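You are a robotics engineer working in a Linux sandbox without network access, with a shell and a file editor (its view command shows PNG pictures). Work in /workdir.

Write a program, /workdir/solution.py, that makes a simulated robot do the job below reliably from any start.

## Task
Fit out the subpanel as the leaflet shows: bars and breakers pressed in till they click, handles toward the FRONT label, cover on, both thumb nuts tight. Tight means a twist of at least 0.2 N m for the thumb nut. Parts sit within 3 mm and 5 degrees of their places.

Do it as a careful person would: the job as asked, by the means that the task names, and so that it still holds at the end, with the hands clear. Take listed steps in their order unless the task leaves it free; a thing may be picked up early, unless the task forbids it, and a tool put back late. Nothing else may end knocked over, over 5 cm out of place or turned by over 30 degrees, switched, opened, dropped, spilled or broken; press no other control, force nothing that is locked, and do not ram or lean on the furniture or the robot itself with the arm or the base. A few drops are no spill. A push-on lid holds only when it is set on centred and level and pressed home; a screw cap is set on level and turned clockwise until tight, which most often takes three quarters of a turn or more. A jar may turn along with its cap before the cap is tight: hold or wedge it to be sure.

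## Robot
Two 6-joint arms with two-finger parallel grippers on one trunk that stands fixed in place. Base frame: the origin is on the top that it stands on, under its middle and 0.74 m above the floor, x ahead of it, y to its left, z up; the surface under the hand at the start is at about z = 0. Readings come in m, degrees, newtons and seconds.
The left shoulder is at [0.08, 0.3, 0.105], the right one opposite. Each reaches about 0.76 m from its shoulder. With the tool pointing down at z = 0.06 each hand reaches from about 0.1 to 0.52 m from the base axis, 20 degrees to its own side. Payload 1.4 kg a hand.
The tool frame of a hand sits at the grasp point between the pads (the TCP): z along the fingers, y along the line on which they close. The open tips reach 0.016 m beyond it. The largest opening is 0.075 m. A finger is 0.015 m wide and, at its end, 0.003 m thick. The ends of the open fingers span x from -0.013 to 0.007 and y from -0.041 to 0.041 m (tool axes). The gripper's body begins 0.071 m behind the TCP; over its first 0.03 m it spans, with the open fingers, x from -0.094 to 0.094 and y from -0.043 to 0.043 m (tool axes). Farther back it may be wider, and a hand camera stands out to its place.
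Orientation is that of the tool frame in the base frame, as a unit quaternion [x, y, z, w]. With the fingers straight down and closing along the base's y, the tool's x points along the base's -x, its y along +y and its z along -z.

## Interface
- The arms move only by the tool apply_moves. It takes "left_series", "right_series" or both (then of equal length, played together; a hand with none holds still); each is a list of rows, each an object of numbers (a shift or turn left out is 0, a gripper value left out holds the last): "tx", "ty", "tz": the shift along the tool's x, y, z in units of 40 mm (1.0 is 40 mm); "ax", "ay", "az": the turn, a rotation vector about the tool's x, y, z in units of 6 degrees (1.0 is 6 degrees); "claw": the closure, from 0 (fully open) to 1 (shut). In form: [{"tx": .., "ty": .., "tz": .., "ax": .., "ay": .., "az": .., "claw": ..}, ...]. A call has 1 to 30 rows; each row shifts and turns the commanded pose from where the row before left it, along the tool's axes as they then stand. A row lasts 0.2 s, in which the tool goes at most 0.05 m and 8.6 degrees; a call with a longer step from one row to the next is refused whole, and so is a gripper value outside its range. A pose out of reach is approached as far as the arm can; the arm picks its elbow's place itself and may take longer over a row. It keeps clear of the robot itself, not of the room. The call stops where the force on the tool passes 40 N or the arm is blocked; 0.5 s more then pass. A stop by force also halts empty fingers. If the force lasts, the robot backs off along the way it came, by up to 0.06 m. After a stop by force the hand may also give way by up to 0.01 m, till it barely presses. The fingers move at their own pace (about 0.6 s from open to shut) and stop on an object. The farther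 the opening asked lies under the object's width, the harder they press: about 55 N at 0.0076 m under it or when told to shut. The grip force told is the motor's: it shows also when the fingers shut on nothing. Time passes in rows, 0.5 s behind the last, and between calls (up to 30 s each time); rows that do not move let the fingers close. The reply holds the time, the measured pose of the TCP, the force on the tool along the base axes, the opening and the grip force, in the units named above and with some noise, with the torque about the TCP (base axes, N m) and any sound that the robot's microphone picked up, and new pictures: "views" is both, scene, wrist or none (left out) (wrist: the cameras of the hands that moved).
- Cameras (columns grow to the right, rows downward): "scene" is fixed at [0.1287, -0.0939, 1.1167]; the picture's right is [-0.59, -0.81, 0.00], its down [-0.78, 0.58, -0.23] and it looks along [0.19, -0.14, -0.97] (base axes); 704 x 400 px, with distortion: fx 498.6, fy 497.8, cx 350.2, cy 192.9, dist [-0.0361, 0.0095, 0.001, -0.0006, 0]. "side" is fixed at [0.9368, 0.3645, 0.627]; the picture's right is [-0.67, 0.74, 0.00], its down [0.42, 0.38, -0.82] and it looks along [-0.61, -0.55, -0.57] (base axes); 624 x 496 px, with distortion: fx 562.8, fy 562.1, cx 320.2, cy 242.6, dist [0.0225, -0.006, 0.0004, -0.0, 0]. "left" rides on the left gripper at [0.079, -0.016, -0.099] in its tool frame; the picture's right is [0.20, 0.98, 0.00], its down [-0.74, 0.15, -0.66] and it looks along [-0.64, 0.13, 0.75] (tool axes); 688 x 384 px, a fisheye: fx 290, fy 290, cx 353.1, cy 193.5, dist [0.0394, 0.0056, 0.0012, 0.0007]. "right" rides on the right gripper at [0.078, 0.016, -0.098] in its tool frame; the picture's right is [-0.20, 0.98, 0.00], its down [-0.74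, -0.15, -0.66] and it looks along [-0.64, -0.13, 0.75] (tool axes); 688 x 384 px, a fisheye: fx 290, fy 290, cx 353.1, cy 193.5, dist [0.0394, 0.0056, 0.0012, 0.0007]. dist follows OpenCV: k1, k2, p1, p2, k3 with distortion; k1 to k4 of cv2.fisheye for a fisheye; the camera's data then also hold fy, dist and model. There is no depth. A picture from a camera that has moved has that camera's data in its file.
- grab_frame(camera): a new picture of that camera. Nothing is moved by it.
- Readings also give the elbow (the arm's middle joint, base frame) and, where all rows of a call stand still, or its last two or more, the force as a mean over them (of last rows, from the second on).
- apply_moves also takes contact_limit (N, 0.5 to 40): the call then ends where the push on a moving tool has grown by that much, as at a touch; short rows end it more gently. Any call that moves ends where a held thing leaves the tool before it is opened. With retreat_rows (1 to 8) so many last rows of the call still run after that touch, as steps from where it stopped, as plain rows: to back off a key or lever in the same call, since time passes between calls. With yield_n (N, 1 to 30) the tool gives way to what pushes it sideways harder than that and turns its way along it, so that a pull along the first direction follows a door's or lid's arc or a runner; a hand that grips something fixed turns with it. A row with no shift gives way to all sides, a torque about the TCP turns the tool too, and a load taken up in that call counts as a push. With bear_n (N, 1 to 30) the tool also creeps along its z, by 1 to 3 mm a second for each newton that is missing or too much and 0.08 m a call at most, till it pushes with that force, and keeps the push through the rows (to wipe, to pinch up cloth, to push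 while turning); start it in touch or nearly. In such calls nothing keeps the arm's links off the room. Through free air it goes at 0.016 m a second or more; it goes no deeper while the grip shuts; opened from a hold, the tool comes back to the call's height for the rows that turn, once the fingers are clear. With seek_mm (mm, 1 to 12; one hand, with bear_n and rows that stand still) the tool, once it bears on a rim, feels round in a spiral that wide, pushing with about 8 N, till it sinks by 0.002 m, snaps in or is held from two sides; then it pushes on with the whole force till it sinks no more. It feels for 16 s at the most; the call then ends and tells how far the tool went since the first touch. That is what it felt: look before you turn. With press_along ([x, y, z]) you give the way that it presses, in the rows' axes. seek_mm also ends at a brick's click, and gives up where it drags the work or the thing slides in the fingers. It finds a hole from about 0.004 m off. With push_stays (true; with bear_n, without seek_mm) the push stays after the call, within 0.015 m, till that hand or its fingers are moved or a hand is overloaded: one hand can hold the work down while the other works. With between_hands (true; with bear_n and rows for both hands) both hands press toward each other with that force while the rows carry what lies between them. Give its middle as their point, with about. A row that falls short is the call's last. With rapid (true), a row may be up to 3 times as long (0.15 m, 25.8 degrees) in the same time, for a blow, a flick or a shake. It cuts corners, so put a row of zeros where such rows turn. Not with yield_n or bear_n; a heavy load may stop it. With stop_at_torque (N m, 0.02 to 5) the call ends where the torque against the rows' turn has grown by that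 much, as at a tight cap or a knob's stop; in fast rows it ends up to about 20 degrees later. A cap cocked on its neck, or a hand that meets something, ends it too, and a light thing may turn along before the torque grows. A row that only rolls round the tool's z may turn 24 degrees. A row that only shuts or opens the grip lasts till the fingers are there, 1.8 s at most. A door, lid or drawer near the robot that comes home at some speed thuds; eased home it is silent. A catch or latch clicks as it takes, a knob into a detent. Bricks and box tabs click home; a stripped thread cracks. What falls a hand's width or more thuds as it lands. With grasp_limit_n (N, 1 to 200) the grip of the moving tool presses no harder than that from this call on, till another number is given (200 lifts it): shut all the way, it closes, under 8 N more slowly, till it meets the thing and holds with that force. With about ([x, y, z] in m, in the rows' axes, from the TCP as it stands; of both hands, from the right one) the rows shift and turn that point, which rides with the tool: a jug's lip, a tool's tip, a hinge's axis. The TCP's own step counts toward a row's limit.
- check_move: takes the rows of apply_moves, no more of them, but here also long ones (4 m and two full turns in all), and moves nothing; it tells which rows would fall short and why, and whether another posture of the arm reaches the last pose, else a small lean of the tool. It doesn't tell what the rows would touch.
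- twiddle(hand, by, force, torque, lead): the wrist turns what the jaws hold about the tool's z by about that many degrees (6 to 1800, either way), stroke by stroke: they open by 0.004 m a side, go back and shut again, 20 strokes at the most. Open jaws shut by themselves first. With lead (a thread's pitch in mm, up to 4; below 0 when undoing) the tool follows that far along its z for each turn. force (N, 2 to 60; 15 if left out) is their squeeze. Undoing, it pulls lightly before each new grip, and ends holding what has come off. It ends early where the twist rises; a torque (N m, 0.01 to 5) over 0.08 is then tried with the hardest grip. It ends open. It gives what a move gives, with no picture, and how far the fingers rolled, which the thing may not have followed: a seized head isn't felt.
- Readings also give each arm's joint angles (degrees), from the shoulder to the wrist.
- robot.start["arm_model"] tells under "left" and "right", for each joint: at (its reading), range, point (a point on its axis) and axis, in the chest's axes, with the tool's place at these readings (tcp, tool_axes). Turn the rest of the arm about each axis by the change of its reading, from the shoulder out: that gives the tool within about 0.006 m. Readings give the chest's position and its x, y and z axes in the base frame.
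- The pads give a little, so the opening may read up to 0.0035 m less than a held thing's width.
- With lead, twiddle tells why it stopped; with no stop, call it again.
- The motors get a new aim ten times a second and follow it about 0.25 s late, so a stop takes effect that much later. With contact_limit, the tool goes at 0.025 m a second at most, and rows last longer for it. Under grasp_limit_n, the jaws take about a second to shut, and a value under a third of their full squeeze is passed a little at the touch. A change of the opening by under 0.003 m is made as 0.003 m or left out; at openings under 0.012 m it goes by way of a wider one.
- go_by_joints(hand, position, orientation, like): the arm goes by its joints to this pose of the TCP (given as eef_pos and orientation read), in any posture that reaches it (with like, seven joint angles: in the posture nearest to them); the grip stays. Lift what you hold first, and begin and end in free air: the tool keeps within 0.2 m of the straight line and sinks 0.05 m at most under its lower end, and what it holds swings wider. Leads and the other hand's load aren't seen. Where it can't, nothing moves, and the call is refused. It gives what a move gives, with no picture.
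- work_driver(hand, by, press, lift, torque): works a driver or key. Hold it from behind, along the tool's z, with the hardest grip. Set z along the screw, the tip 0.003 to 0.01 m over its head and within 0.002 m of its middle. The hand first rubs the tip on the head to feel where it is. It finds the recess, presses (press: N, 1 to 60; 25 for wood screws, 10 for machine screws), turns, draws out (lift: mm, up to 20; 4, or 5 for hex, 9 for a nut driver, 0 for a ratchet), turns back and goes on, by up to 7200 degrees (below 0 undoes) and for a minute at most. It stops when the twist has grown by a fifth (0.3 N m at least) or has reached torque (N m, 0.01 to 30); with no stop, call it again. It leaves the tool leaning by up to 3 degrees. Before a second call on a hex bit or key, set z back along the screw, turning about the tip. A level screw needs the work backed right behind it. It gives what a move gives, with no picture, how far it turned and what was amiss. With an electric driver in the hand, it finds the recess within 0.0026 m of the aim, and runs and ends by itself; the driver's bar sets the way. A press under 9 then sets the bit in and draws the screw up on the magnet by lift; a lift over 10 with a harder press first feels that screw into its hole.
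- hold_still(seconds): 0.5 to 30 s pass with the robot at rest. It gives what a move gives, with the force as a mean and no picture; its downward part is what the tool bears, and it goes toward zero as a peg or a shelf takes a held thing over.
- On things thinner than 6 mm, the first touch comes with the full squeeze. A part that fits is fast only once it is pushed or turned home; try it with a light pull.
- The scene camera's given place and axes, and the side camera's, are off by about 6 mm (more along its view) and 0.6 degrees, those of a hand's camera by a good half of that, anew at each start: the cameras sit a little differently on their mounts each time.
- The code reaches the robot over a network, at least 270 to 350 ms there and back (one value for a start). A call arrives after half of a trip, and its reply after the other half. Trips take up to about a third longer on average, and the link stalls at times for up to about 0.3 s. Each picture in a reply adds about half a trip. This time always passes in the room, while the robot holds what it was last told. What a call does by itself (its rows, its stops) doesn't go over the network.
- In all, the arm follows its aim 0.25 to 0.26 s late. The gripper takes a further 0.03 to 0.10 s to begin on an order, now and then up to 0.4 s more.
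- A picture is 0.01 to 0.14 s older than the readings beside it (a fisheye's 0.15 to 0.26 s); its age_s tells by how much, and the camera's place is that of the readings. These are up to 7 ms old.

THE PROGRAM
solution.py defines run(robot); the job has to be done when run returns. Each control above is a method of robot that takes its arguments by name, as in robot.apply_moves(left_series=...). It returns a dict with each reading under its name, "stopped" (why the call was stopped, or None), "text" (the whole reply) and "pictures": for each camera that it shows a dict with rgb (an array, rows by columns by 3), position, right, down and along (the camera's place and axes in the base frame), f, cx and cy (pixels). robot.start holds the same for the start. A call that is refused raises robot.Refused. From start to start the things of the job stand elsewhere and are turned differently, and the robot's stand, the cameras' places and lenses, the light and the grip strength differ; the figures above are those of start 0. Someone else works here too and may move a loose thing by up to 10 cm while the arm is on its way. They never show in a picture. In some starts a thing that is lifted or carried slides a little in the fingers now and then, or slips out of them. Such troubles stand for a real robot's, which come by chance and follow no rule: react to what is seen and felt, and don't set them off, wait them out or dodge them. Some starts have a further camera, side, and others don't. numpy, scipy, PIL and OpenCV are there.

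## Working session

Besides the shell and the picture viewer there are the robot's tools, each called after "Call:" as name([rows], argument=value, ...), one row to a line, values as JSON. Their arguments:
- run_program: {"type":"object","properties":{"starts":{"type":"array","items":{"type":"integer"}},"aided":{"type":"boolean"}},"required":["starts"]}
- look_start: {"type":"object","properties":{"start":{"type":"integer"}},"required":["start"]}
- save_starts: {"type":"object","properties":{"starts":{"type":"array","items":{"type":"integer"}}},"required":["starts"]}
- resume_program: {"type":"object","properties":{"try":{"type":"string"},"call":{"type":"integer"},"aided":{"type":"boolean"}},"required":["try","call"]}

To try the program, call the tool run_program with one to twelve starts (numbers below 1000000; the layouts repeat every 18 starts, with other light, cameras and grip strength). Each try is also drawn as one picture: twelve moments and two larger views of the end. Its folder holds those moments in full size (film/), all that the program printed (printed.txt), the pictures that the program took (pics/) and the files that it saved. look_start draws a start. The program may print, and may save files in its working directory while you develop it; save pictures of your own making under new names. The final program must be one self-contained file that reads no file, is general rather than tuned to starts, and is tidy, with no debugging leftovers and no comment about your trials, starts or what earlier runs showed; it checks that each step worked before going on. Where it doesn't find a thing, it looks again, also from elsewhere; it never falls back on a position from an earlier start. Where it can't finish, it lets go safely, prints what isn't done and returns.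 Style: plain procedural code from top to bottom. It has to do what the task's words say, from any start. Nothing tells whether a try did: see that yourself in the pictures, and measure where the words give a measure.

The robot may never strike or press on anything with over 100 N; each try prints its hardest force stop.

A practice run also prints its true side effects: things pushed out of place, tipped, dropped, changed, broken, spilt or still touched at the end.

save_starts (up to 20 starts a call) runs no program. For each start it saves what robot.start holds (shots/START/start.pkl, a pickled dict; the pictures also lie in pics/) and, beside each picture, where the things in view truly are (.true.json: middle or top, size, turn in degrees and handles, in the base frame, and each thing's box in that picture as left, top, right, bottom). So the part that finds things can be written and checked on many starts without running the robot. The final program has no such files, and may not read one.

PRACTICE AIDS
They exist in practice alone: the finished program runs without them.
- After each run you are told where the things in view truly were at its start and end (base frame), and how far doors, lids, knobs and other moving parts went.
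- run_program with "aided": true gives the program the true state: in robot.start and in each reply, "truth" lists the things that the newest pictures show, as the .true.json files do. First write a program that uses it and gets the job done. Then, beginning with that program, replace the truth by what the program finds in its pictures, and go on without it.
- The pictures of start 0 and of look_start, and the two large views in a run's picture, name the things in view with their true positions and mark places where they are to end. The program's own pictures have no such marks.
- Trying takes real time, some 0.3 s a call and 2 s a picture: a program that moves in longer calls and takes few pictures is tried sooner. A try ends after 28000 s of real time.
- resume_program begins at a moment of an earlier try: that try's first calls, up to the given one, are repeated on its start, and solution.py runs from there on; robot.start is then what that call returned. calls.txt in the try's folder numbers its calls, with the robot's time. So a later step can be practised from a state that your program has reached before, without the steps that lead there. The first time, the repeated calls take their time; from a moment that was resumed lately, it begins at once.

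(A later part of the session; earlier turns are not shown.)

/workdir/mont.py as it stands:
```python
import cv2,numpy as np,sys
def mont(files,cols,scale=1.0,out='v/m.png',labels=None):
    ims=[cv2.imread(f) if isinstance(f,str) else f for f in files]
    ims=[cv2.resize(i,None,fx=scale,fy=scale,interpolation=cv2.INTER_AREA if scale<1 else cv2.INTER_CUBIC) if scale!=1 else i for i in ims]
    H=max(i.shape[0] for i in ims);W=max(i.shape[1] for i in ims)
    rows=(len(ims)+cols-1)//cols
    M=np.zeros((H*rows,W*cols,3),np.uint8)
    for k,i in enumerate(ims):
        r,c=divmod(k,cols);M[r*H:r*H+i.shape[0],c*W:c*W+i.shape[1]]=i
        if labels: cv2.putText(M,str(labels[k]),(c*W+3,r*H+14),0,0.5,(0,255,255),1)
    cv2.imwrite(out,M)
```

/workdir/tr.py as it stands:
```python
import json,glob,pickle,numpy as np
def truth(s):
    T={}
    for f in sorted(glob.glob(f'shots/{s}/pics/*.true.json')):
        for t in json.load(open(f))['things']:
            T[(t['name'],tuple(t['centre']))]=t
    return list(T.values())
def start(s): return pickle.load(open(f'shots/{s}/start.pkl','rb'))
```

```bash
cd /workdir; cat src/70_survey.py src/75_planning.py
```

```text
# ---------------------------------------------------------------- surveying the table

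PARKED = np.array([130.0, 10.0, 78.0, 65.0, 0.0, 0.0])
UNSEEN_HEIGHT = 0.15


def parked_joints(arm):
    return PARKED * (SIDE[arm["hand"]], 1, 1, 1, 1, 1)


def is_parked(arm):
    return np.abs(arm["joints"] - parked_joints(arm)).max() < 15


def park(robot, arm):
    """Fold an arm up and swing it aside, out of the other's way and out of the scene camera's sight."""
    if not is_parked(arm):
        travel(robot, arm, tool_at(arm, parked_joints(arm)))


def take_turn(robot, arm):
    """Clear the table for one arm."""
    for other in arms.values():
        if other is not arm:
            park(robot, other)


def map_feet():
    """The heights of the robot's own fixed parts: the camera's mast and the arms' feet."""
    feet = [pillar(POLE, 0.058, 0.11), pillar(POLE - (0.01, 0), 0.03, 0.6)]
    for hand in SIDE:
        feet += [pillar(shoulder(hand)[:2], 0.03, 0.14),
                 box((0, 90), 300 * SIDE[hand] + np.array([-105, 105]), (0, 12), BLACK)["points"]]
    return draw_blocks(feet)


def off_table(spots, shown, bare):
    """Which columns of the map lie beyond the table's ends: from where a broad strip shows no table, outward."""
    shown = shown & (np.abs(spots[..., X] - 0.2) < 0.25)
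    floor = ((shown.sum(0) * CELL > 0.2) & ((shown & bare).sum(0) < 0.25 * shown.sum(0)))[None].astype(np.uint8)
    floor = cv2.morphologyEx(floor, cv2.MORPH_OPEN, np.ones((1, round(0.07 / CELL)), np.uint8))[0] > 0
    y = spots[0, :, Y]
    return (y < y[floor & (y < 0)].max(initial=-1) + 0.03) | (y > y[floor & (y > 0)].min(initial=1) - 0.03)


def map_clutter(view):
    """Heights to keep above: over what the scene picture shows but no known thing explains."""
    spots = MAP_CORNER + CELL * np.stack(np.indices(MAP_SIZE), -1)
    numbers = pixel_numbers(view, np.pad(spots, ((0, 0), (0, 0), (0, 1))))
    shown, known = view["shown"][numbers], (view["body"] >= 0)[numbers]
    bare = known | (misfit(view["seen"], np.multiply(TABLE, 1.3)) < 0.3)[numbers]
    odd = (np.maximum(view["odd"], busy(view))[numbers] > 0.75) & (spots[..., X] > 0.07)
    odd &= (widen(known.astype(np.uint8), 0.014) == 0) & ~off_table(spots, shown, bare)
    _, pieces, sizes, _ = cv2.connectedComponentsWithStats(odd.astype(np.uint8))
    areas = sizes[:, cv2.CC_STAT_AREA] * CELL ** 2
    shadows = np.isin(np.arange(len(areas)), pieces[widen(known.astype(np.uint8), 0.02) > 0]) & (not missing_kinds())
    odd &= (areas > np.where(shadows, 12e-4, 1.5e-4))[pieces]
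    solid_parts = 1 - widen(1 - widen(odd.astype(np.uint8), 0.026), 0.026)
    inward = cv2.distanceTransform(solid_parts, cv2.DIST_L2, 3) * CELL
    heights = np.minimum(0.09 + 1.5 * inward, 0.3) * solid_parts
    heights = np.maximum(heights, ~shown * np.select([spots[..., X] > 0.25, spots[..., X] > 0.15], [UNSEEN_HEIGHT, 0.035]))
    room["fixed"] = np.maximum(heights, map_feet()).astype(np.float32)
    _, _, sizes, middles = cv2.connectedComponentsWithStats(solid_parts)
    view["specks"] = MAP_CORNER + CELL * middles[sizes[:, 2:4].max(1) * CELL < 0.13, ::-1]


def overview(robot):
    """Park both arms and take in the whole table from the scene camera."""
    for arm in arms.values():
        park(robot, arm)
    picture = robot.grab_frame(camera="scene")["pictures"]["scene"]
    for thing in things:
        fit = not thing["lost"] and sight(picture, cameras["scene"], thing)
        if thing is enclosure() and not (fit and fit["good"]) and "cover" not in missing_kinds():
            lose(thing)
    view = compare(picture, cameras["scene"])
    find(view, ["enclosure"], places_around((0.35, 0), (0.3, 0.65), 0.01))
    find(view, ["cover"], places_around((0.35, 0), (0.3, 0.65), 0.005))
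    map_clutter(view)
    return view


def viewpoint(arm, place, roll):
    """A clear pose of the tool that aims at a place from about a hand's length, as upright as can be; or None."""
    points = load_points(arm, 0.075)
    outward = place[:2] - shoulder(arm["hand"])[:2]
    heading = spin(Z, np.degrees(np.arctan2(outward[1], outward[0])))
    leans, turns, gaps = (a.ravel() for a in np.meshgrid(np.arange(0.0, 56, 4), (0, -30, 30, -60, 60), (0.11, 0.14, 0.18)))
    poses = shift(*place[:2], 0.02) @ heading @ spin(Y, -leans) @ spin(Z, roll + turns) @ DOWN @ shift(z=-gaps)
    joints = joints_for(arm, poses)
    clear = headroom(widen(height_map(), 0.025), poses, points) > 0.015
    clear &= self_clearance(arm, joints, points) > 0.02
    cost = np.where(clear & (room_in_joints(joints) > 2), leans + np.abs(turns) / 3 + 200 * gaps, np.inf)
    return poses[cost.argmin()] if np.isfinite(cost.min()) else None


def visit(robot, arm, place, roll):
    """Take a picture of a place with a hand's camera; None if the arm can't get there."""
    pose = viewpoint(arm, place, roll)
    if pose is None or find_way(arm, pose) is None:
        return None
    take_turn(robot, arm)
    travel(robot, arm, pose, claw=None if arm["holds"] else 0.0)
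    return look(robot, arm)[0]


def view_of(robot, place, roll):
    """A view of a place from the camera of the nearest hand that can get there, or None."""
    for arm in sorted(arms.values(), key=lambda a: norm(place - shoulder(a["hand"])[:2])):
        picture = visit(robot, arm, place, roll)
        if picture:
            return compare(picture, cameras[arm["hand"]])
    return None


def inspect(robot, place, roll):
    """Look for missing things on the table around a place."""
    view = view_of(robot, place, roll)
    if view:
        find(view, missing_kinds(), places_around(place, 0.15, 0.004))


def recover(robot, whole, part, place):
    """Look from all sides for a lost part that may lie on or against other things around a place."""
    for _ in range(2):
        keep_above(place, 0.15)
        views = [whole]
        for view in filter(None, (view_of(robot, place, roll) for roll in (0, 70, -70, 130, -130))):
            views.append({key: view[key] for key in ("picture", "eye", "size", "shown", "depth", "seen", "odd")})
        pose, score = likeliest_pose(views, part, place)
        if len(views) > 2 and score > 0.5 + 0.1 * times_refuted(part["kind"], pose):
            reset_frame(part, None, pose, TUMBLED)
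            part.update(lost=False, fallen=True)
        if not part["lost"] or norm(pose[:2, 3] - place) < 0.04:
            return
        place = pose[:2, 3]


def calibrate(robot):
    """Let each arm see the enclosure from three sides, which tells the filter how that arm errs."""
    for hand, arm in arms.items():
        for along, roll in ((0.1, 0), (0.05, 60), (0.12, -60)):
            visit(robot, arm, transform(where(enclosure()), (-SIDE[hand] * along, 0, 0)), roll)


def list_leads(view, comb):
    """Places worth a look, the likeliest first, each with the kind expected there or None.

    They are where the scene picture suggests a missing thing, where one was lost and, to comb the table, everywhere.
    """
    middle = where(enclosure())[:2, 3] if enclosure() else np.array([0.3, -0.1])
    guesses = all_guesses(view, missing_kinds(), places_around((0.33, 0), (0.28, 0.7), 0.005))
    last_seen = [(where(t)[:2, 3], t["kind"]) for t in things if t["lost"] and not t["seated"]]
    leads = [(g["pose"][:2, 3], g["kind"], g["score"]) for g in guesses]
    leads += [(place, None, 1.0) for place in view["specks"]] + [(place, kind, 0.2) for place, kind in last_seen]
    if comb:
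        leads += [(place, None, 0.8 * ~view["shown"][pixel_numbers(view, [[*place, 0.0]])[0]])
                  for place in places_around(middle + (0.05, 0.06), (0.19, 0.42), 0.125)]
    doubts = [3 * max(norm(place - middle), 0.33) - score - any(norm(place - p) < 0.13 for p, _ in last_seen)
              + 0.5 * sum(norm(place - p) < 0.07 for p in room["in vain"]) for place, _, score in leads]
    return [leads[k][:2] for k in np.argsort(doubts)]


def survey(robot):
    """Find whatever is missing: follow the scene camera's leads with a hand's camera, then comb the table."""
    for part in loose_parts():
        part["lost"] = not is_held(part) and part["kind"] not in wanted_kinds()
    view = overview(robot)
    if enclosure() and not room["calibrated"]:
        calibrate(robot)
        room["calibrated"] = True
    for attempt, roll in enumerate((0, 60, -60)):
        if not missing_kinds():
            break
        visited = []
        for place, kind in list_leads(view, comb=attempt > 0):
            missing, known = missing_kinds(), [where(part)[:2, 3] for part in loose_parts()]
            fresh = all(norm(place - p) > 0.07 for p in visited) and all(norm(place - p) > 0.03 for p in known)
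            if fresh and len(visited) < 10 + 8 * attempt and (kind in missing if kind else missing):
                inspect(robot, place, roll)
                visited.append(place)
                if len(loose_parts()) == len(known) and missing_kinds() == missing:
                    room["in vain"].append(place)
        for part in things:
            if part["lost"] and not part["seated"] and part["kind"] in missing_kinds() and enclosure():
                inside = transform(where(enclosure()), (0.18 * attempt - 0.27, 0, 0))
                recover(robot, view, part, (inside if attempt else where(part)[:3, 3])[:2])
        view = overview(robot)
    room["surveyed"] = True


# ---------------------------------------------------------------- planning
# A part goes to its seat at once where one grasp suits both ends. Else it is first set down, turned,
# tipped up or nearer, as often as it takes.

BAR_CORNER = np.array([0.04, 0.0049, 0.0])
BAR_PITCH, BAR_ROLL = 7, 20
SKEWS = np.array([0.0, -6, 6, -12, 12, -18, 18])
PINCH = shift(z=0.011)  # where the fingertips bear, in the tool frame
STOP_COST = 1.2
PLAYS = (0.008, 0.012, 0.017)  # how much wider than a part the fingers may open where there is little room


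def is_due(part):
    """Whether a part belongs to the leaflet's first unfinished step."""
    step = min(seat["step"] for seat in seats if not seat["done"])
    return any(seat["kind"] == part["kind"] and seat["step"] == step for seat in seats)


def tipped(goal, pitch, roll, inset=(0, 0, 0), yaw=0.0):
    """A bar's pose in the enclosure, tipped up about its leading corner, which lies so far inside and above its place."""
    signs = goal["corner"]
    corner = BAR_CORNER * signs
    return (goal["seat"]["pose"] @ shift(*corner + np.multiply(inset, (0, 0, 1) - signs))
            @ spin(Z, yaw * signs[X] * signs[Y]) @ spin(Y, pitch * signs[X]) @ spin(X, -roll * signs[Y])
            @ shift(*-corner) @ goal["turn"])


def way_in(goal):
    """Poses in the enclosure through which a part has to pass."""
    pose, kind = goal["pose"], goal["seat"]["kind"]
    if kind in BARS:
        return [pose, *(tipped(goal, BAR_PITCH, BAR_ROLL, (0.003, 0.003, rise)) for rise in (0, 0.02))]
    if kind == "nut":
        return [shift(z=0.025) @ pose, pose @ spin(Z, -120)]
    return [pose, shift(z=0.06 if kind in PAINT else 0.03) @ pose]


def seat_goals(part):
    """The open seats for a part, each with every turn in which it may sit there.

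    A bar may go in with either end first; the signs of its leading corner say which. That corner faces the breakers.
    """
    turns = {"nut": range(0, 360, 30), "brass": (0, 180), "silver": (0, 180)}.get(part["kind"], (0,))
    if part["kind"] == "cover":
        turns = (180 * ((inv(where(enclosure())) @ where(part))[X, X] < 0),)
    return [{"seat": seat, "turn": spin(Z, turn), "pose": seat["pose"] @ spin(Z, turn),
             "corner": np.array([end, -np.sign(seat["pose"][Y, 3]), 0.0])}
            for seat in seats if seat["kind"] == part["kind"] and not seat["part"]
            for turn in turns for end in ((1, -1) if part["kind"] in BARS else (1,))]


def resting_places(part):
    """Poses in which a part could be set down: on free spots among places where things have been seen to stand."""
    ground = np.array(room["ground"] + [shoulder(hand)[:2] for hand in SIDE])
    table = widen(draw_blocks([np.c_[ground, np.ones(len(ground))]]), 0.03) > 0
    clearance = cv2.distanceTransform((table & (height_map(part) == 0)).astype(np.uint8), cv2.DIST_L2, 5) * CELL
    spots = places_around((0.33, 0), (0.2, 0.7), 0.01)
    reach = np.min([norm(spots - shoulder(hand)[:2], axis=1) for hand in SIDE], 0)
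    merits = np.minimum(clearance[cells(spots)], 0.09) - norm(spots - where(part)[:2, 3], axis=1) / 20
    merits[(clearance[cells(spots)] < part["shape"]["radius"] + 0.008) | (reach < 0.15) | (reach > 0.45)] = -1
    for other in loose_parts():
        merits[(norm(spots - where(other)[:2, 3], axis=1) < 0.13) & is_due(other) & (not is_due(part))] = -1
    for spot in room["shunned"]:
        merits[norm(spots - spot, axis=1) < 0.04] = -1
    chosen = []
    while len(chosen) < 30 and merits.max() > -1:
        chosen.append(spots[merits.argmax()])
        merits[norm(spots - chosen[-1], axis=1) < 0.045] = -1
    return np.array([shift(*spot) @ spin(Z, yaw) @ stance for spot in chosen for yaw in range(0, 360, 20)
                     for stance in STANCES[part["kind"]]]).reshape(-1, 4, 4)


def obstacles(part):
    """Height maps with ever wider margins, each with the cost of cutting into it."""
    heights = height_map(part)
    maps = [(widen(heights, margin), price) for margin, price in ((0.003, np.inf), (0.007, 0.8), (0.014, 0.3))]
    return maps + [(widen(heights * (heights > 0.2), 0.04), 2.0)]


def tool_costs(arm, poses, points, maps, elbow_room=0.015):
    """What it costs to have the hand at these poses: more where it is cramped, infinite where it can't be."""
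    costs = np.where(np.abs(poses[:, Z, Y]) < 0.35, np.arccos(np.clip(-poses[:, Z, Z], -1, 1)) / 2, np.inf)
    costs[poses[:, Z, 3] + (poses[:, Z, :3] @ points.T).min(1) < 0.001] = np.inf
    fine = np.flatnonzero(np.isfinite(costs))
    if len(fine):
        joints = joints_for(arm, poses[fine])
        spare = room_in_joints(joints)
        costs[fine] += np.where(spare > 1.5, 0.008 * np.maximum(12 - spare, 0) ** 2, np.inf)
        fine, joints = fine[spare > 1.5], joints[spare > 1.5]
        spare = self_clearance(arm, joints, points) - elbow_room
        costs[fine] += np.where(spare > 0, 70 * np.maximum(0.02 - spare, 0), np.inf)
        for heights, price in maps:
            gaps = np.minimum(headroom(heights, poses[fine], points), arm_headroom(arm, joints, heights))
            costs[fine[gaps < 0.001]] += price
    return costs


def table_costs(arm, grasp, poses, maps):
    """What it costs to take up or set down a part at each of these poses with a grasp."""
    tools, points = poses @ grasp["pose"], hand_points(arm["hand"], grasp["opening"])
    return tool_costs(arm, tools.reshape(-1, 4, 4), points, maps).reshape(tools.shape[:-2])


def seat_costs(arm, grasp, goals, maps):
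    """What it costs to put a part into each of these seats with a grasp."""
    if not grasp["final"] or not goals:
        return np.full(len(goals), np.inf)
    poses = where(enclosure()) @ np.array([way_in(goal) for goal in goals])
    points = hand_points(arm["hand"], grasp["width"])
    costs = tool_costs(arm, poses.reshape(-1, 4, 4) @ grasp["pose"], points[points[:, Z] < -0.03], maps, -0.005)
    reach = norm(poses[:, 0, :2, 3] - shoulder(arm["hand"])[:2], axis=1)
    tried = [penalty(goal["seat"], arm, grasp) for goal in goals]
    return costs.reshape(len(goals), -1).max(1) + 2 * np.abs(reach - 0.25) + tried + 1.5 * grasp["steep"]


def penalty(subject, arm, grasp):
    """What speaks against an arm and a grasp, where they have failed with this part or seat before."""
    return sum(0.3 * (hand == arm["hand"]) * (1 + 2 * (number == grasp["number"])) for hand, number in subject["failures"])


def skewed(grasp):
    """The grasp, and the same with the fingers leaning sideways, which reaches farther."""
    return grasp["pose"] @ PINCH @ spin(X, SKEWS) @ shift(z=-np.abs(SKEWS) * 1e-4) @ inv(PINCH)


def is_thin(grasp):
    """Whether shutting the fingers rolls a part into line with them."""
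    return grasp["width"] < 0.02


def leaning(part, poses, lean):
    """Poses on the table in which a part is tipped by so much, and drops back when it is let go."""
    poses = poses @ shift(*part["shape"]["middle"]) @ spin(Y, lean) @ shift(*-part["shape"]["middle"])
    return shift(z=-transform(poses, part["shape"]["points"])[..., Z].min(-1)) @ poses


def prospects(part, maps, at_once):
    """What is left to do with a part: from each way of holding it, with or without a stop, and from each stop.

    The hand can't turn a nut by a whole quarter on the table, so a nut may be let go a little short of its stance.
    """
    goals = seat_goals(part)
    ways = [(arm, grasp) for arm in arms.values() for grasp in GRASPS[part["kind"]] if grasp["final"] or not at_once]
    places = np.zeros((0, 4, 4)) if at_once else resting_places(part)
    leans = np.array([0, -15, 15] if part["kind"] == "nut" else [0])
    stops = np.concatenate([leaning(part, places, lean) for lean in leans])
    resting = np.array([table_costs(arm, grasp, stops, maps) for arm, grasp in ways])
    onward = seating = np.array([seat_costs(arm, grasp, goals, maps).min(initial=np.inf) for arm, grasp in ways])
    for _ in range(4):
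        from_places = (resting[:, :len(places)] + onward[:, None]).min(0)
        from_stops = (STOP_COST + from_places + np.abs(leans)[:, None] / 30).ravel()
        stopping = (resting + from_stops).min(1, initial=np.inf)
        onward = np.minimum(seating, stopping)
    return {"ways": ways, "seating": seating, "stopping": stopping, "stops": stops, "from stops": from_stops}


def plan_for(part, at_once):
    """The cheapest way to begin with a part: its arm, its grasp, how the fingers lean and, for a nut, from which side."""
    maps = obstacles(part)
    ahead = prospects(part, maps, at_once)
    sides = spin(Z, np.arange(0.0, 360, 15 if part["kind"] == "nut" else 360))
    totals = []
    for (arm, grasp), seating, stopping in zip(ahead["ways"], ahead["seating"], ahead["stopping"]):
        straight = (is_thin(grasp) | (np.abs(SKEWS) < 10)) & is_due(part)
        taking = table_costs(arm, {**grasp, "pose": skewed(grasp)}, where(part) @ sides[:, None], maps)
        totals.append(taking + np.abs(SKEWS) / 12 + penalty(part, arm, grasp) + 0.3 * is_parked(arm)
                      + np.where(straight, min(seating, stopping), stopping))
    way, side, skew = np.unravel_index(np.argmin(totals), np.shape(totals))
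    arm, grasp = ahead["ways"][way]
    return {"cost": np.min(totals), "part": part, "arm": arm, "grasp": grasp, "approach": skewed(grasp)[skew],
            "side": sides[side]}


def makeshifts(part, arm, grasp, play, maps, random):
    """Ways to begin with a part, by a grasp that is shifted, leaned and narrowed at random, that all but fit."""
    shape, grasp = part["shape"], {**grasp, "opening": min(grasp["width"] + play, 0.075)}
    changes = random.normal(size=(4, 200)) * random.random(200)
    x, z, tilt, skew = changes * np.c_[[shape["radius"] / 2, shape["radius"] / 3, 20, 35 if is_thin(grasp) else 12]]
    pinches = grasp["pose"] @ PINCH @ shift(x, 0, z) @ spin(Y, tilt)
    hold = depths_inside(shape, transform(pinches, np.outer((-1, 1), (0, grasp["width"] / 2 - 0.003, 0)))).min(1)
    poses, points = pinches @ spin(X, skew) @ inv(PINCH), hand_points(arm["hand"], grasp["opening"])
    tools = where(part) @ poses
    costs = tool_costs(arm, tools, points, maps[3:]) + penalty(part, arm, grasp) + norm(changes, axis=0) / 2
    for k in np.flatnonzero(np.isfinite(costs) & (hold > -0.001)):
        gap, wide_gap = (min(headroom(heights, tools[k, None], points)[0], 0.002) for heights, _ in maps[:2])
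        clear = -depths_inside(shape, transform(poses[k], points)).max()
        if clear > 0.004 and gap > -0.004:
            comfort = 400 * min(hold[k], 0.003) + 500 * gap + 100 * max(wide_gap, -0.015) + 300 * min(clear, 0.008)
            yield {"cost": costs[k] - comfort, "part": part, "arm": arm, "grasp": grasp, "approach": poses[k],
                   "side": np.eye(4)}


def makeshift_plan(parts):
    """The plan for one of these parts where they are so hemmed in that no proper grasp fits; or None."""
    plans = []
    for part in parts:
        random, maps = np.random.default_rng(len(part["failures"]) + len(room["refuted"])), obstacles(part)
        ahead, maps = prospects(part, maps, at_once=False), [(height_map(part), 0.0), *maps]
        for ((arm, grasp), stopping), play in itertools.product(zip(ahead["ways"], ahead["stopping"]), PLAYS):
            if np.isfinite(stopping):
                plans += [{**plan, "cost": plan["cost"] + stopping / 4}
                          for plan in makeshifts(part, arm, grasp, play, maps, random)]
    return min(plans, key=lambda plan: plan["cost"], default=None)


def choose_plan(parts):
    """The plan to follow next for one of these parts; None if no hand can get at any of them."""
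    for at_once, limit in ((True, STOP_COST + 0.3), (False, np.inf)):
        best = min((plan_for(part, at_once) for part in parts), key=lambda plan: plan["cost"], default=None)
        if best and best["cost"] < limit:
            return best
    return None


def grasp_in_use(arm):
    """The grasp as the part truly lies in the fingers; it is final only if it is close to one that is."""
    pose = inv(arm["holds"]["pose"])
    misses = [np.hypot(*np.divide(apart(pose, grasp["pose"]), (0.008, 14))) for grasp in GRASPS[arm["holds"]["kind"]]]
    nearest = GRASPS[arm["holds"]["kind"]][np.argmin(misses)]
    return {**nearest, "pose": pose, "final": nearest["final"] and min(misses) < 1}


def choose_goal(arm):
    """Where to take the held part: a seat with its turn, or else a pose on the table."""
    part, grasp = arm["holds"], grasp_in_use(arm)
    goals, maps = seat_goals(part) if is_due(part) else [], obstacles(part)
    costs = seat_costs(arm, grasp, goals, maps)
    if costs.min(initial=np.inf) > STOP_COST:
        ahead = prospects(part, maps, at_once=False)
        goals += [{"seat": None, "pose": stop} for stop in ahead["stops"]]
        costs = np.r_[costs, table_costs(arm, grasp, ahead["stops"], maps) + np.minimum(ahead["from stops"], 50)]
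    return goals[costs.argmin()] if np.isfinite(costs.min(initial=np.inf)) else {"seat": None, "pose": part["taken from"]}
```

```bash
cd /workdir; cat src/80_handling.py src/90_main.py
```

```text
# ---------------------------------------------------------------- picking up and setting down

FULL_GRIP = 200


def refute(thing):
    """Give up a thing that is not as it seemed, and be slower to believe in its like at that place."""
    room["refuted"].append((thing["kind"], where(thing)[:2, 3]))
    lose(thing)


def confirm(robot, arm, wanted):
    """Look, and make sure that these things are where they are thought to be."""
    for _ in range(2):
        picture, fits = look(robot, arm, wanted)
        strays = [thing for thing, fit in zip(wanted, fits) if not (fit and fit["good"])]
        if not strays:
            return picture
    if strays[0] is enclosure():
        room["surveyed"] = False
    elif not is_held(strays[0]) and not strays[0]["seated"]:
        refute(strays[0])
    raise Setback(f"the {strays[0]['kind']} part is not seen where it should be")


def settle_on(robot, arm, goal):
    """Go down the last stretch to a pose. If the arm comes to rest off it, go down again and allow for that."""
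    aim = goal
    for attempt in range(3):
        glide(robot, arm, aim, 0.006, load=UNLOADED)
        miss = (where(arm) - goal)[:3, 3]
        if norm(miss) > 0.012:
            break
        if norm(miss / (0.0035, 0.0035, 0.0035 if miss[Z] < 0 else 0.002)) < 1 + attempt / 2:
            return
        aim = shift(*-0.8 * miss) @ aim
        if norm(miss[:2]) > 0.0025 or miss[Z] < 0:
            hover(robot, arm, aim, 0.012)
    raise Setback("the fingers did not get round the part")


def close_on(robot, arm, part, grasp):
    """Shut the fingers on a part, which centres it between them, and check by their opening that they have it."""
    send(robot, arm, [], claw=1.0, still=2, grasp_limit_n=FULL_GRIP)
    if not -0.005 < arm["width"] - grasp["width"] < 0.004:
        refute(part)
        raise Setback(f"the fingers did not close on the {part['kind']} part as they should")
    twist = to_twist(inv(where(arm) @ PINCH) @ where(part) @ grasp["pose"] @ PINCH)
    pose = PINCH @ from_twist(twist * (1, 0, 1, not is_thin(grasp), 1, 0)) @ inv(grasp["pose"] @ PINCH)
    part["taken from"] = where(part)
    roll = 0.7 if part["kind"] in BARS else 1.5 + abs(np.degrees(twist[3])) / 3
    reset_frame(part, arm, pose, about_tcp(pose, 1.5, 0.4, 1.5, roll, 2, 0.4))
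    arm.update(holds=part, grasp=grasp, latched=False)


def open_up(robot, arm, gap, parent=None):
    """Let go; the part then rests on the table, or in its parent."""
    part, arm["holds"] = arm["holds"], None
    reset_frame(part, parent, inv(where(parent)) @ where(part), spread(1.5, 1.5, 1.5, 1.5, 1.5, 1.5))
    send(robot, arm, [], claw=claw_for(arm["width"] + gap), still=2, grasp_limit_n=FULL_GRIP)


def lookalikes(part):
    """A bar's or a nut's pose, and then the others in which it would look much the same from afar."""
    pose, middle = where(part), shift(*part["shape"]["middle"])
    poses = pose @ middle @ spin(X, np.arange(0, 360, 180 if part["kind"] == "nut" else 90)) @ inv(middle)
    poses = poses @ spin(Z, 180 * (poses[:, Z, Y] < -0.7))
    if part["kind"] == "nut":
        stances = np.r_[STANCES["nut"][:2], spin(Z, np.arange(0, 360, 20)) @ STANCES["nut"][2]]
        poses = np.r_[poses, shift(*(pose @ middle)[:2, 3]) @ stances]
    lowest = transform(poses, part["shape"]["points"])[..., Z].min(1)
    return shift(z=lowest[0] - lowest) @ poses


def truer_pose(picture, camera, part):
    """A pose of a bar or a nut that the picture bears out clearly better than the one believed; or None."""
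    poses, evidence = lookalikes(part), []
    for pose in poses:
        prior = on_table(pose, 2.5, 0.01 if is_round(part["kind"], pose) else 4) + spread(1.5, 1.5, 1.5, 0.7, 0.7, 0.7)
        fit = fit_pose(picture, scenery(camera, [part]), part, inv(where(camera)) @ pose, prior)
        evidence.append(fit["count"] * (fit["support"] - 0.45) if fit else 0)
    evidence[0] += max(8, 0.22 * evidence[0])
    return poses[np.argmax(evidence)] if np.argmax(evidence) else None


def recognise(picture, camera, part):
    """Make sure, from close by, of a breaker's colour and the way its handle points, and of which side is up."""
    kind, pose = part["kind"], None
    if kind in PAINT:
        kind, turn = identify(compare(picture, camera, [part]), kind, relative(part, camera)[0])
        pose = where(part) @ spin(Z, turn) if (kind, turn) != (part["kind"], 0) else None
    elif kind != "cover":
        pose = truer_pose(picture, camera, part)
    if pose is not None:
        part.update(kind=kind, shape=SHAPES[kind])
        reset_frame(part, None, pose, on_table(pose, 3, 0.01 if is_round(kind, pose) else 5) + part["fallen"] * TUMBLED)
        raise Setback(f"the {kind} part is not of the colour, or not the way round, that it seemed")


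def pick(robot, plan):
    """Fetch a part as planned, looking at it from above, from near by and in the fingers."""
    arm, part, grasp = plan["arm"], plan["part"], plan["grasp"]
    part["failures"].append((arm["hand"], grasp["number"]))
    turn_frame(part, plan["side"])
    take_turn(robot, arm)
    goal = where(part) @ plan["approach"]
    clear = -headroom(widen(height_map(), 0.012), goal[None], hand_points(arm["hand"], grasp["opening"]))[0] + 0.012
    travel(robot, arm, goal, max(clear, 0.045), claw=claw_for(grasp["opening"]), grasp_limit_n=FULL_GRIP)
    recognise(confirm(robot, arm, [part]), cameras[arm["hand"]], part)
    aside = where(part)[:3, Z] * (0.01, 0.01, 0) * (not part["fallen"])  # clear of the shoulders of a part that lies
    aside -= goal[:3, Y] * (aside @ goal[:3, Y])
    for rise in (0.04, 0.018, 0.018, 0.018)[int(clear < 0.06):]:
        hover(robot, arm, shift(*aside) @ where(part) @ plan["approach"], rise)
        confirm(robot, arm, [part])
        if rise < 0.02 and norm((where(arm) - where(part) @ plan["approach"])[:2, 3] - aside[:2]) < 0.005:
            break
    settle_on(robot, arm, where(part) @ plan["approach"])
    close_on(robot, arm, part, grasp)
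    lift(robot, arm, 0.03)
    look(robot, arm, [part])
    part.update(failures=[], fallen=False)


def hover(robot, arm, goal, rise):
    """Move the tool straight to so much above a pose."""
    joints = raised(arm, goal, rise)
    if joints is None:
        raise Setback("a pose is out of reach")
    move(robot, arm, joints, 0.012)


def rest_on_table(part):
    """Take it that a part which was let go has settled into the stance nearest to its pose."""
    pose = where(part)
    stance = max(STANCES[part["kind"]], key=lambda s: s[Z, :3] @ pose[Z, :3])
    pose = levelled(pose, stance)
    reset_frame(part, None, pose, on_table(pose, 2, 0.01 if is_round(part["kind"], pose) else 3))


def set_down(robot, arm, pose):
    """Set the held part on the table in this pose and check that it stays so."""
    part = arm["holds"]
    room["shunned"].append(pose[:2, 3])
    travel(robot, arm, pose @ inv(part["pose"]), 0.025)
    look(robot, arm, [part])
    glide(robot, arm, shift(z=0.006) @ pose @ inv(part["pose"]), 0.008)
    glide(robot, arm, pose @ inv(part["pose"]), 0.004, load=2.5 * DOWNWARD)
    move(robot, arm, arm["joints"], load=UNLOADED)
    open_up(robot, arm, 0.018)
    rest_on_table(part)
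    lift(robot, arm, 0.04)
    room["shunned"].pop()
    confirm(robot, arm, [part])


# ---------------------------------------------------------------- fitting the parts in

def tool_for(arm, pose):
    """The tool's pose, or poses, that give the held part this pose in the enclosure."""
    return where(enclosure()) @ pose @ inv(arm["holds"]["pose"])


def offset_from(part, pose):
    """The twist from a pose in the enclosure to a part, in the enclosure's axes."""
    at = shift(*pose[:3, 3])
    return to_twist(inv(where(enclosure()) @ at) @ where(part) @ inv(pose) @ at)


def line_up(robot, arm, pose, rises, tolerance):
    """Bring the held part down over a pose in the enclosure, looking at both at each of these heights."""
    part = arm["holds"]
    travel(robot, arm, tool_for(arm, pose), rises[0])
    confirm(robot, arm, [part, enclosure()])
    for higher, rise in zip(rises, rises[1:]):
        for attempt in range(4):
            if attempt:
                glide(robot, arm, tool_for(arm, shift(z=min(higher, rise + 0.012)) @ pose), 0.008)
            goal = tool_for(arm, shift(z=rise) @ pose)
            stopped = glide(robot, arm, goal, 0.005, contact_limit=22)["stopped"]
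            if stopped or (where(arm) - goal)[Z, 3] > 0.007 or apart(where(arm), goal)[0] > 0.015:
                raise Setback(f"something is in the way of the {part['kind']} part")
            confirm(robot, arm, [part, enclosure()])
            miss = offset_from(part, shift(z=rise) @ pose)
            if norm(miss[:2]) + part["shape"]["radius"] * abs(miss[5]) / 2 < tolerance * (1 + attempt / 3):
                break


def bear_on(robot, arm, poses, force, point=(0, 0, 0), step=0.005):
    """Take the held part through poses in the enclosure while a point of it pushes with a force along its axes."""
    poses = np.reshape(poses, (-1, 4, 4))
    tools, base = tool_for(arm, poses), where(enclosure())
    force = np.tile(base[:3, :3] @ force, (len(poses), 1))
    levers = transform(base @ poses, [point])[:, 0] - tools[:, :3, 3]
    return move(robot, arm, joints_for(arm, tools), step, load=np.c_[force, np.cross(levers, force)], still=1)


def press_home(robot, arm, tool, forces):
    """Push down at a pose of the tool, harder and harder, till a click is heard."""
    for force in forces:
        if arm["latched"] or move(robot, arm, joints_for(arm, tool), 0.006, load=force * DOWNWARD, still=1)["stopped"]:
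            break
    move(robot, arm, joints_for(arm, tool), 0.008, load=3 * DOWNWARD)


def fit_breaker(robot, arm, goal):
    """Set a breaker on its blade, then press on its shoulders: fingers that still held it could lever it off again."""
    part, pose = arm["holds"], goal["pose"]
    line_up(robot, arm, goal["aside"] @ pose, (0.075, 0.06, 0.02), 0.0014)
    glide(robot, arm, tool_for(arm, goal["aside"] @ pose), 0.004, load=UNLOADED)
    for force in (4, 9, 14):
        bear_on(robot, arm, pose, (0, 0, -force))
        if offset_from(part, pose)[Z] < 0.0025:
            break
    else:
        raise Setback(f"the {part['kind']} breaker does not go onto its blade")
    bear_on(robot, arm, pose, (0, 0, -1))
    flip = 180 * (part["pose"][Y, Y] < 0)
    open_up(robot, arm, 0.008, enclosure())
    tool = where(enclosure()) @ pose @ shift(z=0.04 + FINGERTIP) @ spin(Z, flip) @ DOWN
    glide(robot, arm, tool, 0.004, load=UNLOADED)
    press_home(robot, arm, tool, (14, 22, 29, 36, 42, 48))


def fit_bar(robot, arm, goal):
    """The pockets leave no play, so one corner goes in first, is slid against their walls, and the rest follows."""
    pitch, roll, corner = BAR_PITCH, BAR_ROLL, transform(goal["turn"], BAR_CORNER * goal["corner"])
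    line_up(robot, arm, tipped(goal, pitch, roll, (0.0035, 0.003, 0)), (0.04, 0.02, 0.009), 0.0015)
    glide(robot, arm, tool_for(arm, tipped(goal, pitch, roll, (0.0035, 0.003, 0.0015))), 0.004, load=UNLOADED)
    stages = [([tipped(goal, pitch, roll, (0, 0.003, 0.002))], (4, 0, 1), corner),
              ([tipped(goal, pitch, roll, (0, 0.001, 0.001))], (2, 3.5, 3), corner),
              ([tipped(goal, pitch * k / 3, roll, (0, 0.001, 0.001)) for k in (2, 1)], (4, 2, 1.5), corner),
              ([tipped(goal, 0, roll, (0, 0.001, 0.001), yaw) for yaw in (0, 1, -0.5, 1, 0)], (4, 2, 3), corner / 2),
              ([tipped(goal, 0, roll * k / 3) for k in (3, 2, 1, 0)], (1.5, 1.5, 6), (0, 0, 0))]
    for poses, force, point in stages:
        bear_on(robot, arm, poses, force * (goal["corner"] - (0, 0, 1)), point)
    press_home(robot, arm, tool_for(arm, goal["pose"]), (10, 16, 24))
    if not arm["latched"]:
        raise Setback(f"the {arm['holds']['kind']} bar did not click in")
    open_up(robot, arm, 0.009, enclosure())


def fit_cover(robot, arm, goal):
    """Lower the cover over the studs and the breakers' noses, rocking it a little so that it doesn't jam."""
    part, pose = arm["holds"], goal["aside"] @ goal["pose"]
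    line_up(robot, arm, pose, (0.05, 0.036, 0.02), 0.001)
    glide(robot, arm, tool_for(arm, shift(z=0.008) @ pose), 0.004, load=UNLOADED)
    rocking = [shift(z=0.004) @ pose @ spin(X, a) @ spin(Y, b / 2) @ spin(Z, (a + b) / 3) for a, b in circle(2, 6)]
    bear_on(robot, arm, [*rocking, *rocking, goal["pose"]], (0, 0, -3))
    if offset_from(part, goal["pose"])[Z] > 0.006:
        raise Setback("the cover does not go over its studs")
    move(robot, arm, arm["joints"], load=UNLOADED)
    open_up(robot, arm, 0.013, enclosure())
    reset_frame(part, enclosure(), goal["pose"], spread(1, 1, 1, 0.5, 0.3, 0.3))


def joined(shape, part, pose):
    """A shape with a part built into it."""
    return assemble(shape["solids"] + [solid(1000 * transform(pose, s["points"]), s["colour"]) for s in part["solids"]])


def fit_in(robot, arm, goal):
    """Put the held part into its seat, let go, and look whether it sits there."""
    part, seat, pose = arm["holds"], goal["seat"], goal["pose"]
    {"cover": fit_cover, "brass": fit_bar, "silver": fit_bar}.get(seat["kind"], fit_breaker)(robot, arm, goal)
    lift(robot, arm, 0.04)
    look(robot, arm, [part, enclosure()])
    miss = offset_from(part, pose)
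    astray = max(norm(miss[:3]) / 0.003, part["shape"]["radius"] * norm(miss[3:]) / 0.004) > 1
    if astray if seat["kind"] == "cover" else not arm["latched"]:
        raise Setback(f"the {part['kind']} part does not sit in its place")
    SHAPES["enclosure"] = joined(SHAPES["enclosure"], part["shape"], pose)
    seat.update(part=part, done=True)
    part["seated"] = True
    if seat["kind"] != "cover":
        enclosure()["shape"] = SHAPES["enclosure"]
        things[:] = [thing for thing in things if thing is not part]


# ---------------------------------------------------------------- the thumb nuts

NUT_GRASP = GRASPS["nut"][0]
NUT_PERCH = 0.0065  # how high over its seat a nut rests before its thread has taken


def around_stud(arm, seat, start, end):
    """Joint readings that roll the fingers round a nut, clockwise from above, between two angles of the last joint."""
    axis = where(enclosure()) @ shift(*seat["pose"][:2, 3], seat["part"]["pose"][Z, 3])
    joints = joints_for(arm, axis @ spin(Z, np.arange(360.0, -360, -4)) @ NUT_GRASP["pose"])
    within = room_in_joints(joints) > 1
    if not within.any():
        raise Setback("a nut is out of reach")
    first = np.where(within, np.abs(joints[:, 5] - start), np.inf)[:90].argmin()
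    return joints[first:first + max(np.argmax((joints[first:, 5] > end) | ~within[first:]), 1)]


def start_nut(robot, arm, goal):
    """Set the held nut on its stud, give it a first turn, and try with a light pull that it has taken."""
    nut, seat, pose = arm["holds"], goal["seat"], goal["aside"] @ goal["pose"]
    perched = shift(z=NUT_PERCH) @ pose
    line_up(robot, arm, pose, (0.045, 0.028, 0.016), 0.001)
    glide(robot, arm, tool_for(arm, shift(z=-0.001) @ perched), 0.004, load=UNLOADED)
    bear_on(robot, arm, perched, (0, 0, -4))
    bear_on(robot, arm, perched @ spin(Z, -np.arange(0.0, 121, 5)), (0, 0, -5), step=0.03)
    bear_on(robot, arm, shift(z=0.004) @ perched @ spin(Z, -120), (0, 0, 3))
    miss = offset_from(nut, goal["pose"])
    if miss[Z] > NUT_PERCH + 0.003:
        raise Setback("the nut did not take on its stud")
    move(robot, arm, arm["joints"], load=UNLOADED)
    open_up(robot, arm, 0.012, enclosure())
    reset_frame(nut, enclosure(), seat["pose"] @ shift(z=miss[Z]), spread(0.3, 0.3, 1, 0.3, 0.3, 0.01))
    nut["seated"], seat["part"] = True, nut


def return_to_nut(robot, seat):
    """Bring the open fingers of the better placed arm round a nut that is on its stud. Returns that arm."""
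    nut = seat["part"]
    arm = min(arms.values(), key=lambda a: abs(norm(where(nut)[:2, 3] - shoulder(a["hand"])[:2]) - 0.27))
    take_turn(robot, arm)
    for rise in (0.04, 0.018):
        goal = tool_at(arm, around_stud(arm, seat, 0, 0)[0])
        travel(robot, arm, goal, rise, claw=claw_for(0.04), grasp_limit_n=FULL_GRIP)
        confirm(robot, arm, [nut, enclosure()])
    settle_on(robot, arm, tool_at(arm, around_stud(arm, seat, 0, 0)[0]))
    return arm


def twist_tight(robot, arm, stroke):
    """Go through a stroke in small steps, and tell whether the twist has grown to well over what counts as tight."""
    twists = [0.0]
    for joints in stroke:
        reply = move(robot, arm, joints, 0.01, load=2 * DOWNWARD, still=2)
        twists.append(reply[arm["hand"] + "_wrist_torque"][Z])
        if min(twists[-2:]) > 0.42 or min(twists[-5:]) > 0.3:
            return True
    return False


def tighten(robot, arm, seat):
    """Run a nut down its stud with a light grip, stroke by stroke; once it resists, twist it on with a hard one."""
    nut, resists = seat["part"], False
    for _ in range(30):
        move(robot, arm, around_stud(arm, seat, -100, arm["joints"][5])[::-1], 0.03)
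        loosen(nut, spread(0.1, 0.1, 0.8, 0.1, 0.1, 0.01))
        confirm(robot, arm, [nut])
        stroke = around_stud(arm, seat, -100, 90)
        send(robot, arm, [], claw=1.0, still=1, grasp_limit_n=FULL_GRIP if resists else 12)
        if resists:
            seat["done"] = twist_tight(robot, arm, stroke[1:13]) and offset_from(nut, seat["pose"])[Z] < 0.002
            resists = False
        else:
            resists = bool(move(robot, arm, stroke, 0.03, load=2 * DOWNWARD, stop_at_torque=0.12)["stopped"])
        if resists or seat["done"]:
            move(robot, arm, arm["joints"], load=UNLOADED)
        send(robot, arm, [], claw=claw_for(0.037), still=2, grasp_limit_n=FULL_GRIP)
        if seat["done"]:
            lift(robot, arm, 0.03)
            return
    raise Setback("a nut does not get tight")
# ---------------------------------------------------------------- the job

PATIENCE = 14  # moves in a row that may pass without a part getting into its seat


def next_plan():
    """A plan for a part that has fallen onto others, for one that is due, or for one that stands in its way."""
    fallen = [part for part in loose_parts() if part["fallen"]]
    due = [part for part in loose_parts() if is_due(part)]
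    others = [part for part in loose_parts() if not is_due(part) and part["kind"] != "cover"]
    near = [part for part in others if any(apart(where(part), where(d))[0] < 0.11 for d in due)]
    return choose_plan(fallen) or makeshift_plan(fallen) or choose_plan(due) or choose_plan(near) or makeshift_plan(due)


def deliver(robot, arm):
    """Take the held part to its seat, or set it down so that it is easier to fetch for that."""
    goal = choose_goal(arm)
    if not goal["seat"]:
        set_down(robot, arm, goal["pose"])
        return
    tries = len(goal["seat"]["failures"])
    goal["aside"] = shift(*circle(0.001 * (tries > 1), 7)[3 * tries % 7])  # in case the camera keeps erring one way
    goal["seat"]["failures"].append((arm["hand"], grasp_in_use(arm)["number"]))
    if goal["seat"]["kind"] == "nut":
        start_nut(robot, arm, goal)
        tighten(robot, arm, goal["seat"])
    else:
        fit_in(robot, arm, goal)


def advance(robot):
    """Do the next thing that the job needs."""
    if not room["surveyed"] or not enclosure():
        survey(robot)
    if not enclosure():
        raise Setback("the enclosure is not found")
    loose_nuts = [seat for seat in seats if seat["part"] and not seat["done"]]
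    if loose_nuts:
        tighten(robot, return_to_nut(robot, loose_nuts[0]), loose_nuts[0])
        return
    if not any(arm["holds"] for arm in arms.values()):
        plan = next_plan()
        if plan is None:
            for part in loose_parts():
                part["lost"] = is_due(part)
            room["surveyed"] = False
            raise Setback("no part that is due is found within reach")
        pick(robot, plan)
    deliver(robot, next(arm for arm in arms.values() if arm["holds"]))


def draw_back(robot):
    """Get the hands clear of whatever they were working on."""
    for arm in arms.values():
        if not is_parked(arm):
            move(robot, arm, arm["joints"], load=UNLOADED)
            if not arm["holds"]:
                send(robot, arm, [], claw=claw_for(arm["width"] + 0.012), still=2, grasp_limit_n=FULL_GRIP)
            lift(robot, arm, max(0.02, 0.13 - where(arm)[Z, 3]))
            if arm["holds"]:
                look(robot, arm, [arm["holds"]])


def attempt(robot, action, *arguments):
    """Carry out an action and tell whether it went through."""
    try:
        action(robot, *arguments)
    except (Setback, ValueError, robot.Refused) as trouble:
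        print("Setback:", trouble)
        return False
    return True


def work(robot):
    idle = 0
    while idle < PATIENCE and not all(seat["done"] for seat in seats):
        done = sum(seat["done"] for seat in seats)
        if not attempt(robot, advance):
            attempt(robot, draw_back)
        idle = 0 if sum(seat["done"] for seat in seats) > done else idle + 1


def run(robot):
    set_up(robot.start)
    seats[:] = list_seats()
    room["fixed"] = np.full(MAP_SIZE, UNSEEN_HEIGHT, np.float32)
    for hand, arm in arms.items():
        sight(robot.start["pictures"][hand], cameras[hand], arm)
    work(robot)
    for arm in arms.values():
        if arm["holds"]:
            attempt(robot, set_down, arm, arm["holds"]["taken from"])
        attempt(robot, park, arm)
    undone = [seat["kind"] for seat in seats if not seat["done"]]
    print("Not done: " + ", ".join(undone) if undone else "The subpanel is fitted out.")
```

```bash
cd /workdir; cat dev/rp.py dev/hm.py dev/lib.py | head -150; ls exp | tr '\n' ' '; ls runs | tr '\n' ' '
```

```text
exec(open('/workdir/dev/lg.py').read().split("if __name__")[0])
import gzip
def restore(f):
    b,a,c,t,r,s,sh=pickle.load(gzip.open(f,'rb'));seats[:]=s;SHAPES['enclosure']=sh;belief.update(b);arms.update(a);cameras.update(c);things[:]=t;room.update(r);room['fixed']=room['fixed'].astype(np.float32)
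class Run:
    def __init__(s,spec,upto=1e9): s.d=rundir(*spec.split(':'));s.L=readlog(s.d,upto);s.M=picmap(s.d,s.L);s.C={e[1]:e for e in s.L if e[0]=='call'}
    def goto(s,cp): restore(f'{s.d}/cp_{cp}.pkl');s.n=cp
    def upto(s,n):
        for k in range(s.n+1,n+1):
            if 'left_eef_pos' in s.C[k][4]: take_readings(s.C[k][4])
        s.n=n
        return next((load(f) for f in s.M.get(n,{}).values()),None)
def near(kind,xy=(0,0)): return min((t for t in things if t['kind']==kind),key=lambda t:norm(where(t)[:2,3]-xy))
def sig(f): return (np.sqrt(np.diag(f))*np.r_[[1000]*3,[57.3]*3]).round(2)
# python dev/hm.py RUN:START CP[,CP] : height map beside the rectified scene picture
exec(open('/workdir/dev/rp.py').read())
ims=[];lab=[]
for spec in sys.argv[1:]:
    run,st,cp=spec.split(':');R=Run(run+':'+st,int(cp)+1);R.goto(int(cp))
    c=max(k for k in R.M if k<=int(cp) and 'scene' in R.M[k]);pic=load(R.M[c]['scene'])
    spots=MAP_CORNER+CELL*np.stack(np.indices(MAP_SIZE),-1);px=project(pic,transform(inv(where(cameras['scene'])),np.pad(spots,((0,0),(0,0),(0,1))).reshape(-1,3))).reshape(*MAP_SIZE,2).astype(np.float32)
    im=cv2.remap((255*(pic['rgb'][...,::-1]/255.)**.7).astype(np.uint8),px,None,cv2.INTER_LINEAR)
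    H=height_map();col=cv2.applyColorMap(np.uint8(np.clip(H/.3,0,1)*255),cv2.COLORMAP_JET);ov=np.where((H>0)[...,None],(.5*im+.5*col),im).astype(np.uint8)
    for a in (im,ov): ims.append(np.ascontiguousarray(a[140:480,70:760][::-1,::-1]));lab.append(f'{spec} pic {c}')
mont(ims,2,1,'v/m1.png',lab)
import sys,glob,json,pickle,time,os
sys.path.insert(0,'/workdir')
for _f in sorted(glob.glob('/workdir/src/*.py')): exec(compile(open(_f).read(),_f,'exec'))
np.set_printoptions(precision=3,suppress=True,linewidth=170)
from mont import mont
from tr import truth,start
def load(f):
    p=json.load(open(f[:-4]+'.json'));p['rgb']=cv2.imread(f)[...,::-1].copy();p['file']=f;return p
def mm(T): t=to_twist(T);return np.r_[t[:3]*1000,np.degrees(t[3:])].round(2)
def kind_of(t):
    n=t['name']
    return n.split()[0] if 'breaker' in n or 'bar' in n else 'enclosure' if 'enclosure' in n else 'cover' if 'cover' in n else 'nut' if 'nut' in n else None
def tpose(t,flip=0):
    R=spin(Z,t['yaw'])
    if t['tilt']>45: R=R@(spin(X,90 if flip else -90) if 'bar' in t['name'] else spin(Y,90 if flip else -90))
    return shift(*t['centre'])@R@shift(z=-t['size'][2]/2)
def draw(pic,fits,z=2,box=None,gam=.6):
    im=cv2.resize((255*(pic['rgb'][...,::-1]/255.)**gam).astype(np.uint8),None,fx=z,fy=z,interpolation=cv2.INTER_CUBIC)
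    for f in fits:
        if not f: continue
        P=project(pic,transform(f['pose'],f['edges']['points']))
        for q,a in zip((P+.5)*z-.5,f['agreed']): cv2.circle(im,(int(q[0]*16),int(q[1]*16)),9 if z<3 else 14,((0,255,255) if f.get('good',1) else (255,255,0)) if a>.4 else (255,0,255),-1,cv2.LINE_AA,4)
    return im if box is None else im[int(box[1]*z):int(box[3]*z),int(box[0]*z):int(box[2]*z)]
G.pkl G3.pkl GB.pkl GF.pkl aim1.py arm1.py arm2.py arm3.py bars.py bars2.py base0.py cal3s.pkl cams4.pkl cams4b.pkl cm1.py col1.py cov1.py cov2.pkl cov2.py cov3.py d1.py d2.py d3.py det0.py det1.py dr0.py dr1.py dr2.py enc.py fin1.py fin2.py fin3.py fl1.py fl2.py fr1.py geo1.py geo2.py geo3.py geo4.py geo5.py geo6.py geo7.py geo8.py geo9.py hand2.py id1.py miss.py nu5.py parts.py pl1.py pl2.py pl3.py pose_0.pkl pose_1.pkl pose_10.pkl pose_11.pkl pose_13.pkl pose_14.pkl pose_15.pkl pose_16.pkl pose_17.pkl pose_18.pkl pose_19.pkl pose_2.pkl pose_20.pkl pose_3.pkl pose_4.pkl pose_5.pkl pose_8.pkl pose_9.pkl self1.py self2.py self3.py st1.py sv.pkl sv0.py sv1.py sv2.py sv3.py sv4.py sv5.py sv6.py sv7.py sv_t.pkl sv_var.py t.py t1.py vb.pkl vis0.py w1.py w2.py 003_start4 004_start4 005_start0 006_start10 006_start13 006_start14 007_start10 007_start4 008_start0 009_start0 010_start0 011_start0 012_start0 013_start0 014_start0 015_start0 016_start1 016_start12 017_start1 017_start3 017_start4 017_start5 018_start15 018_start4 019_start15 020_start16 020_start8 021_start16 022_start0 022_start15 023_start19 023_start21 023_start23 023_start24 024_start18 024_start21 024_start23 024_start24 024_start25 024_start27 025_start27 026_start27 027_start0 027_start1 027_start2 027_start3 027_start4 027_start5 027_start6 027_start7 027_start8 027_start9 028_start36 028_start37 028_start38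 028_start39 028_start40 028_start41 028_start42 028_start43 029_start44 029_start45 029_start46 029_start48 029_start49 029_start50 029_start52 029_start53 029_start54 029_start55 030_start56 030_start57 030_start58 030_start59 030_start60 030_start61 030_start62 030_start63 
```

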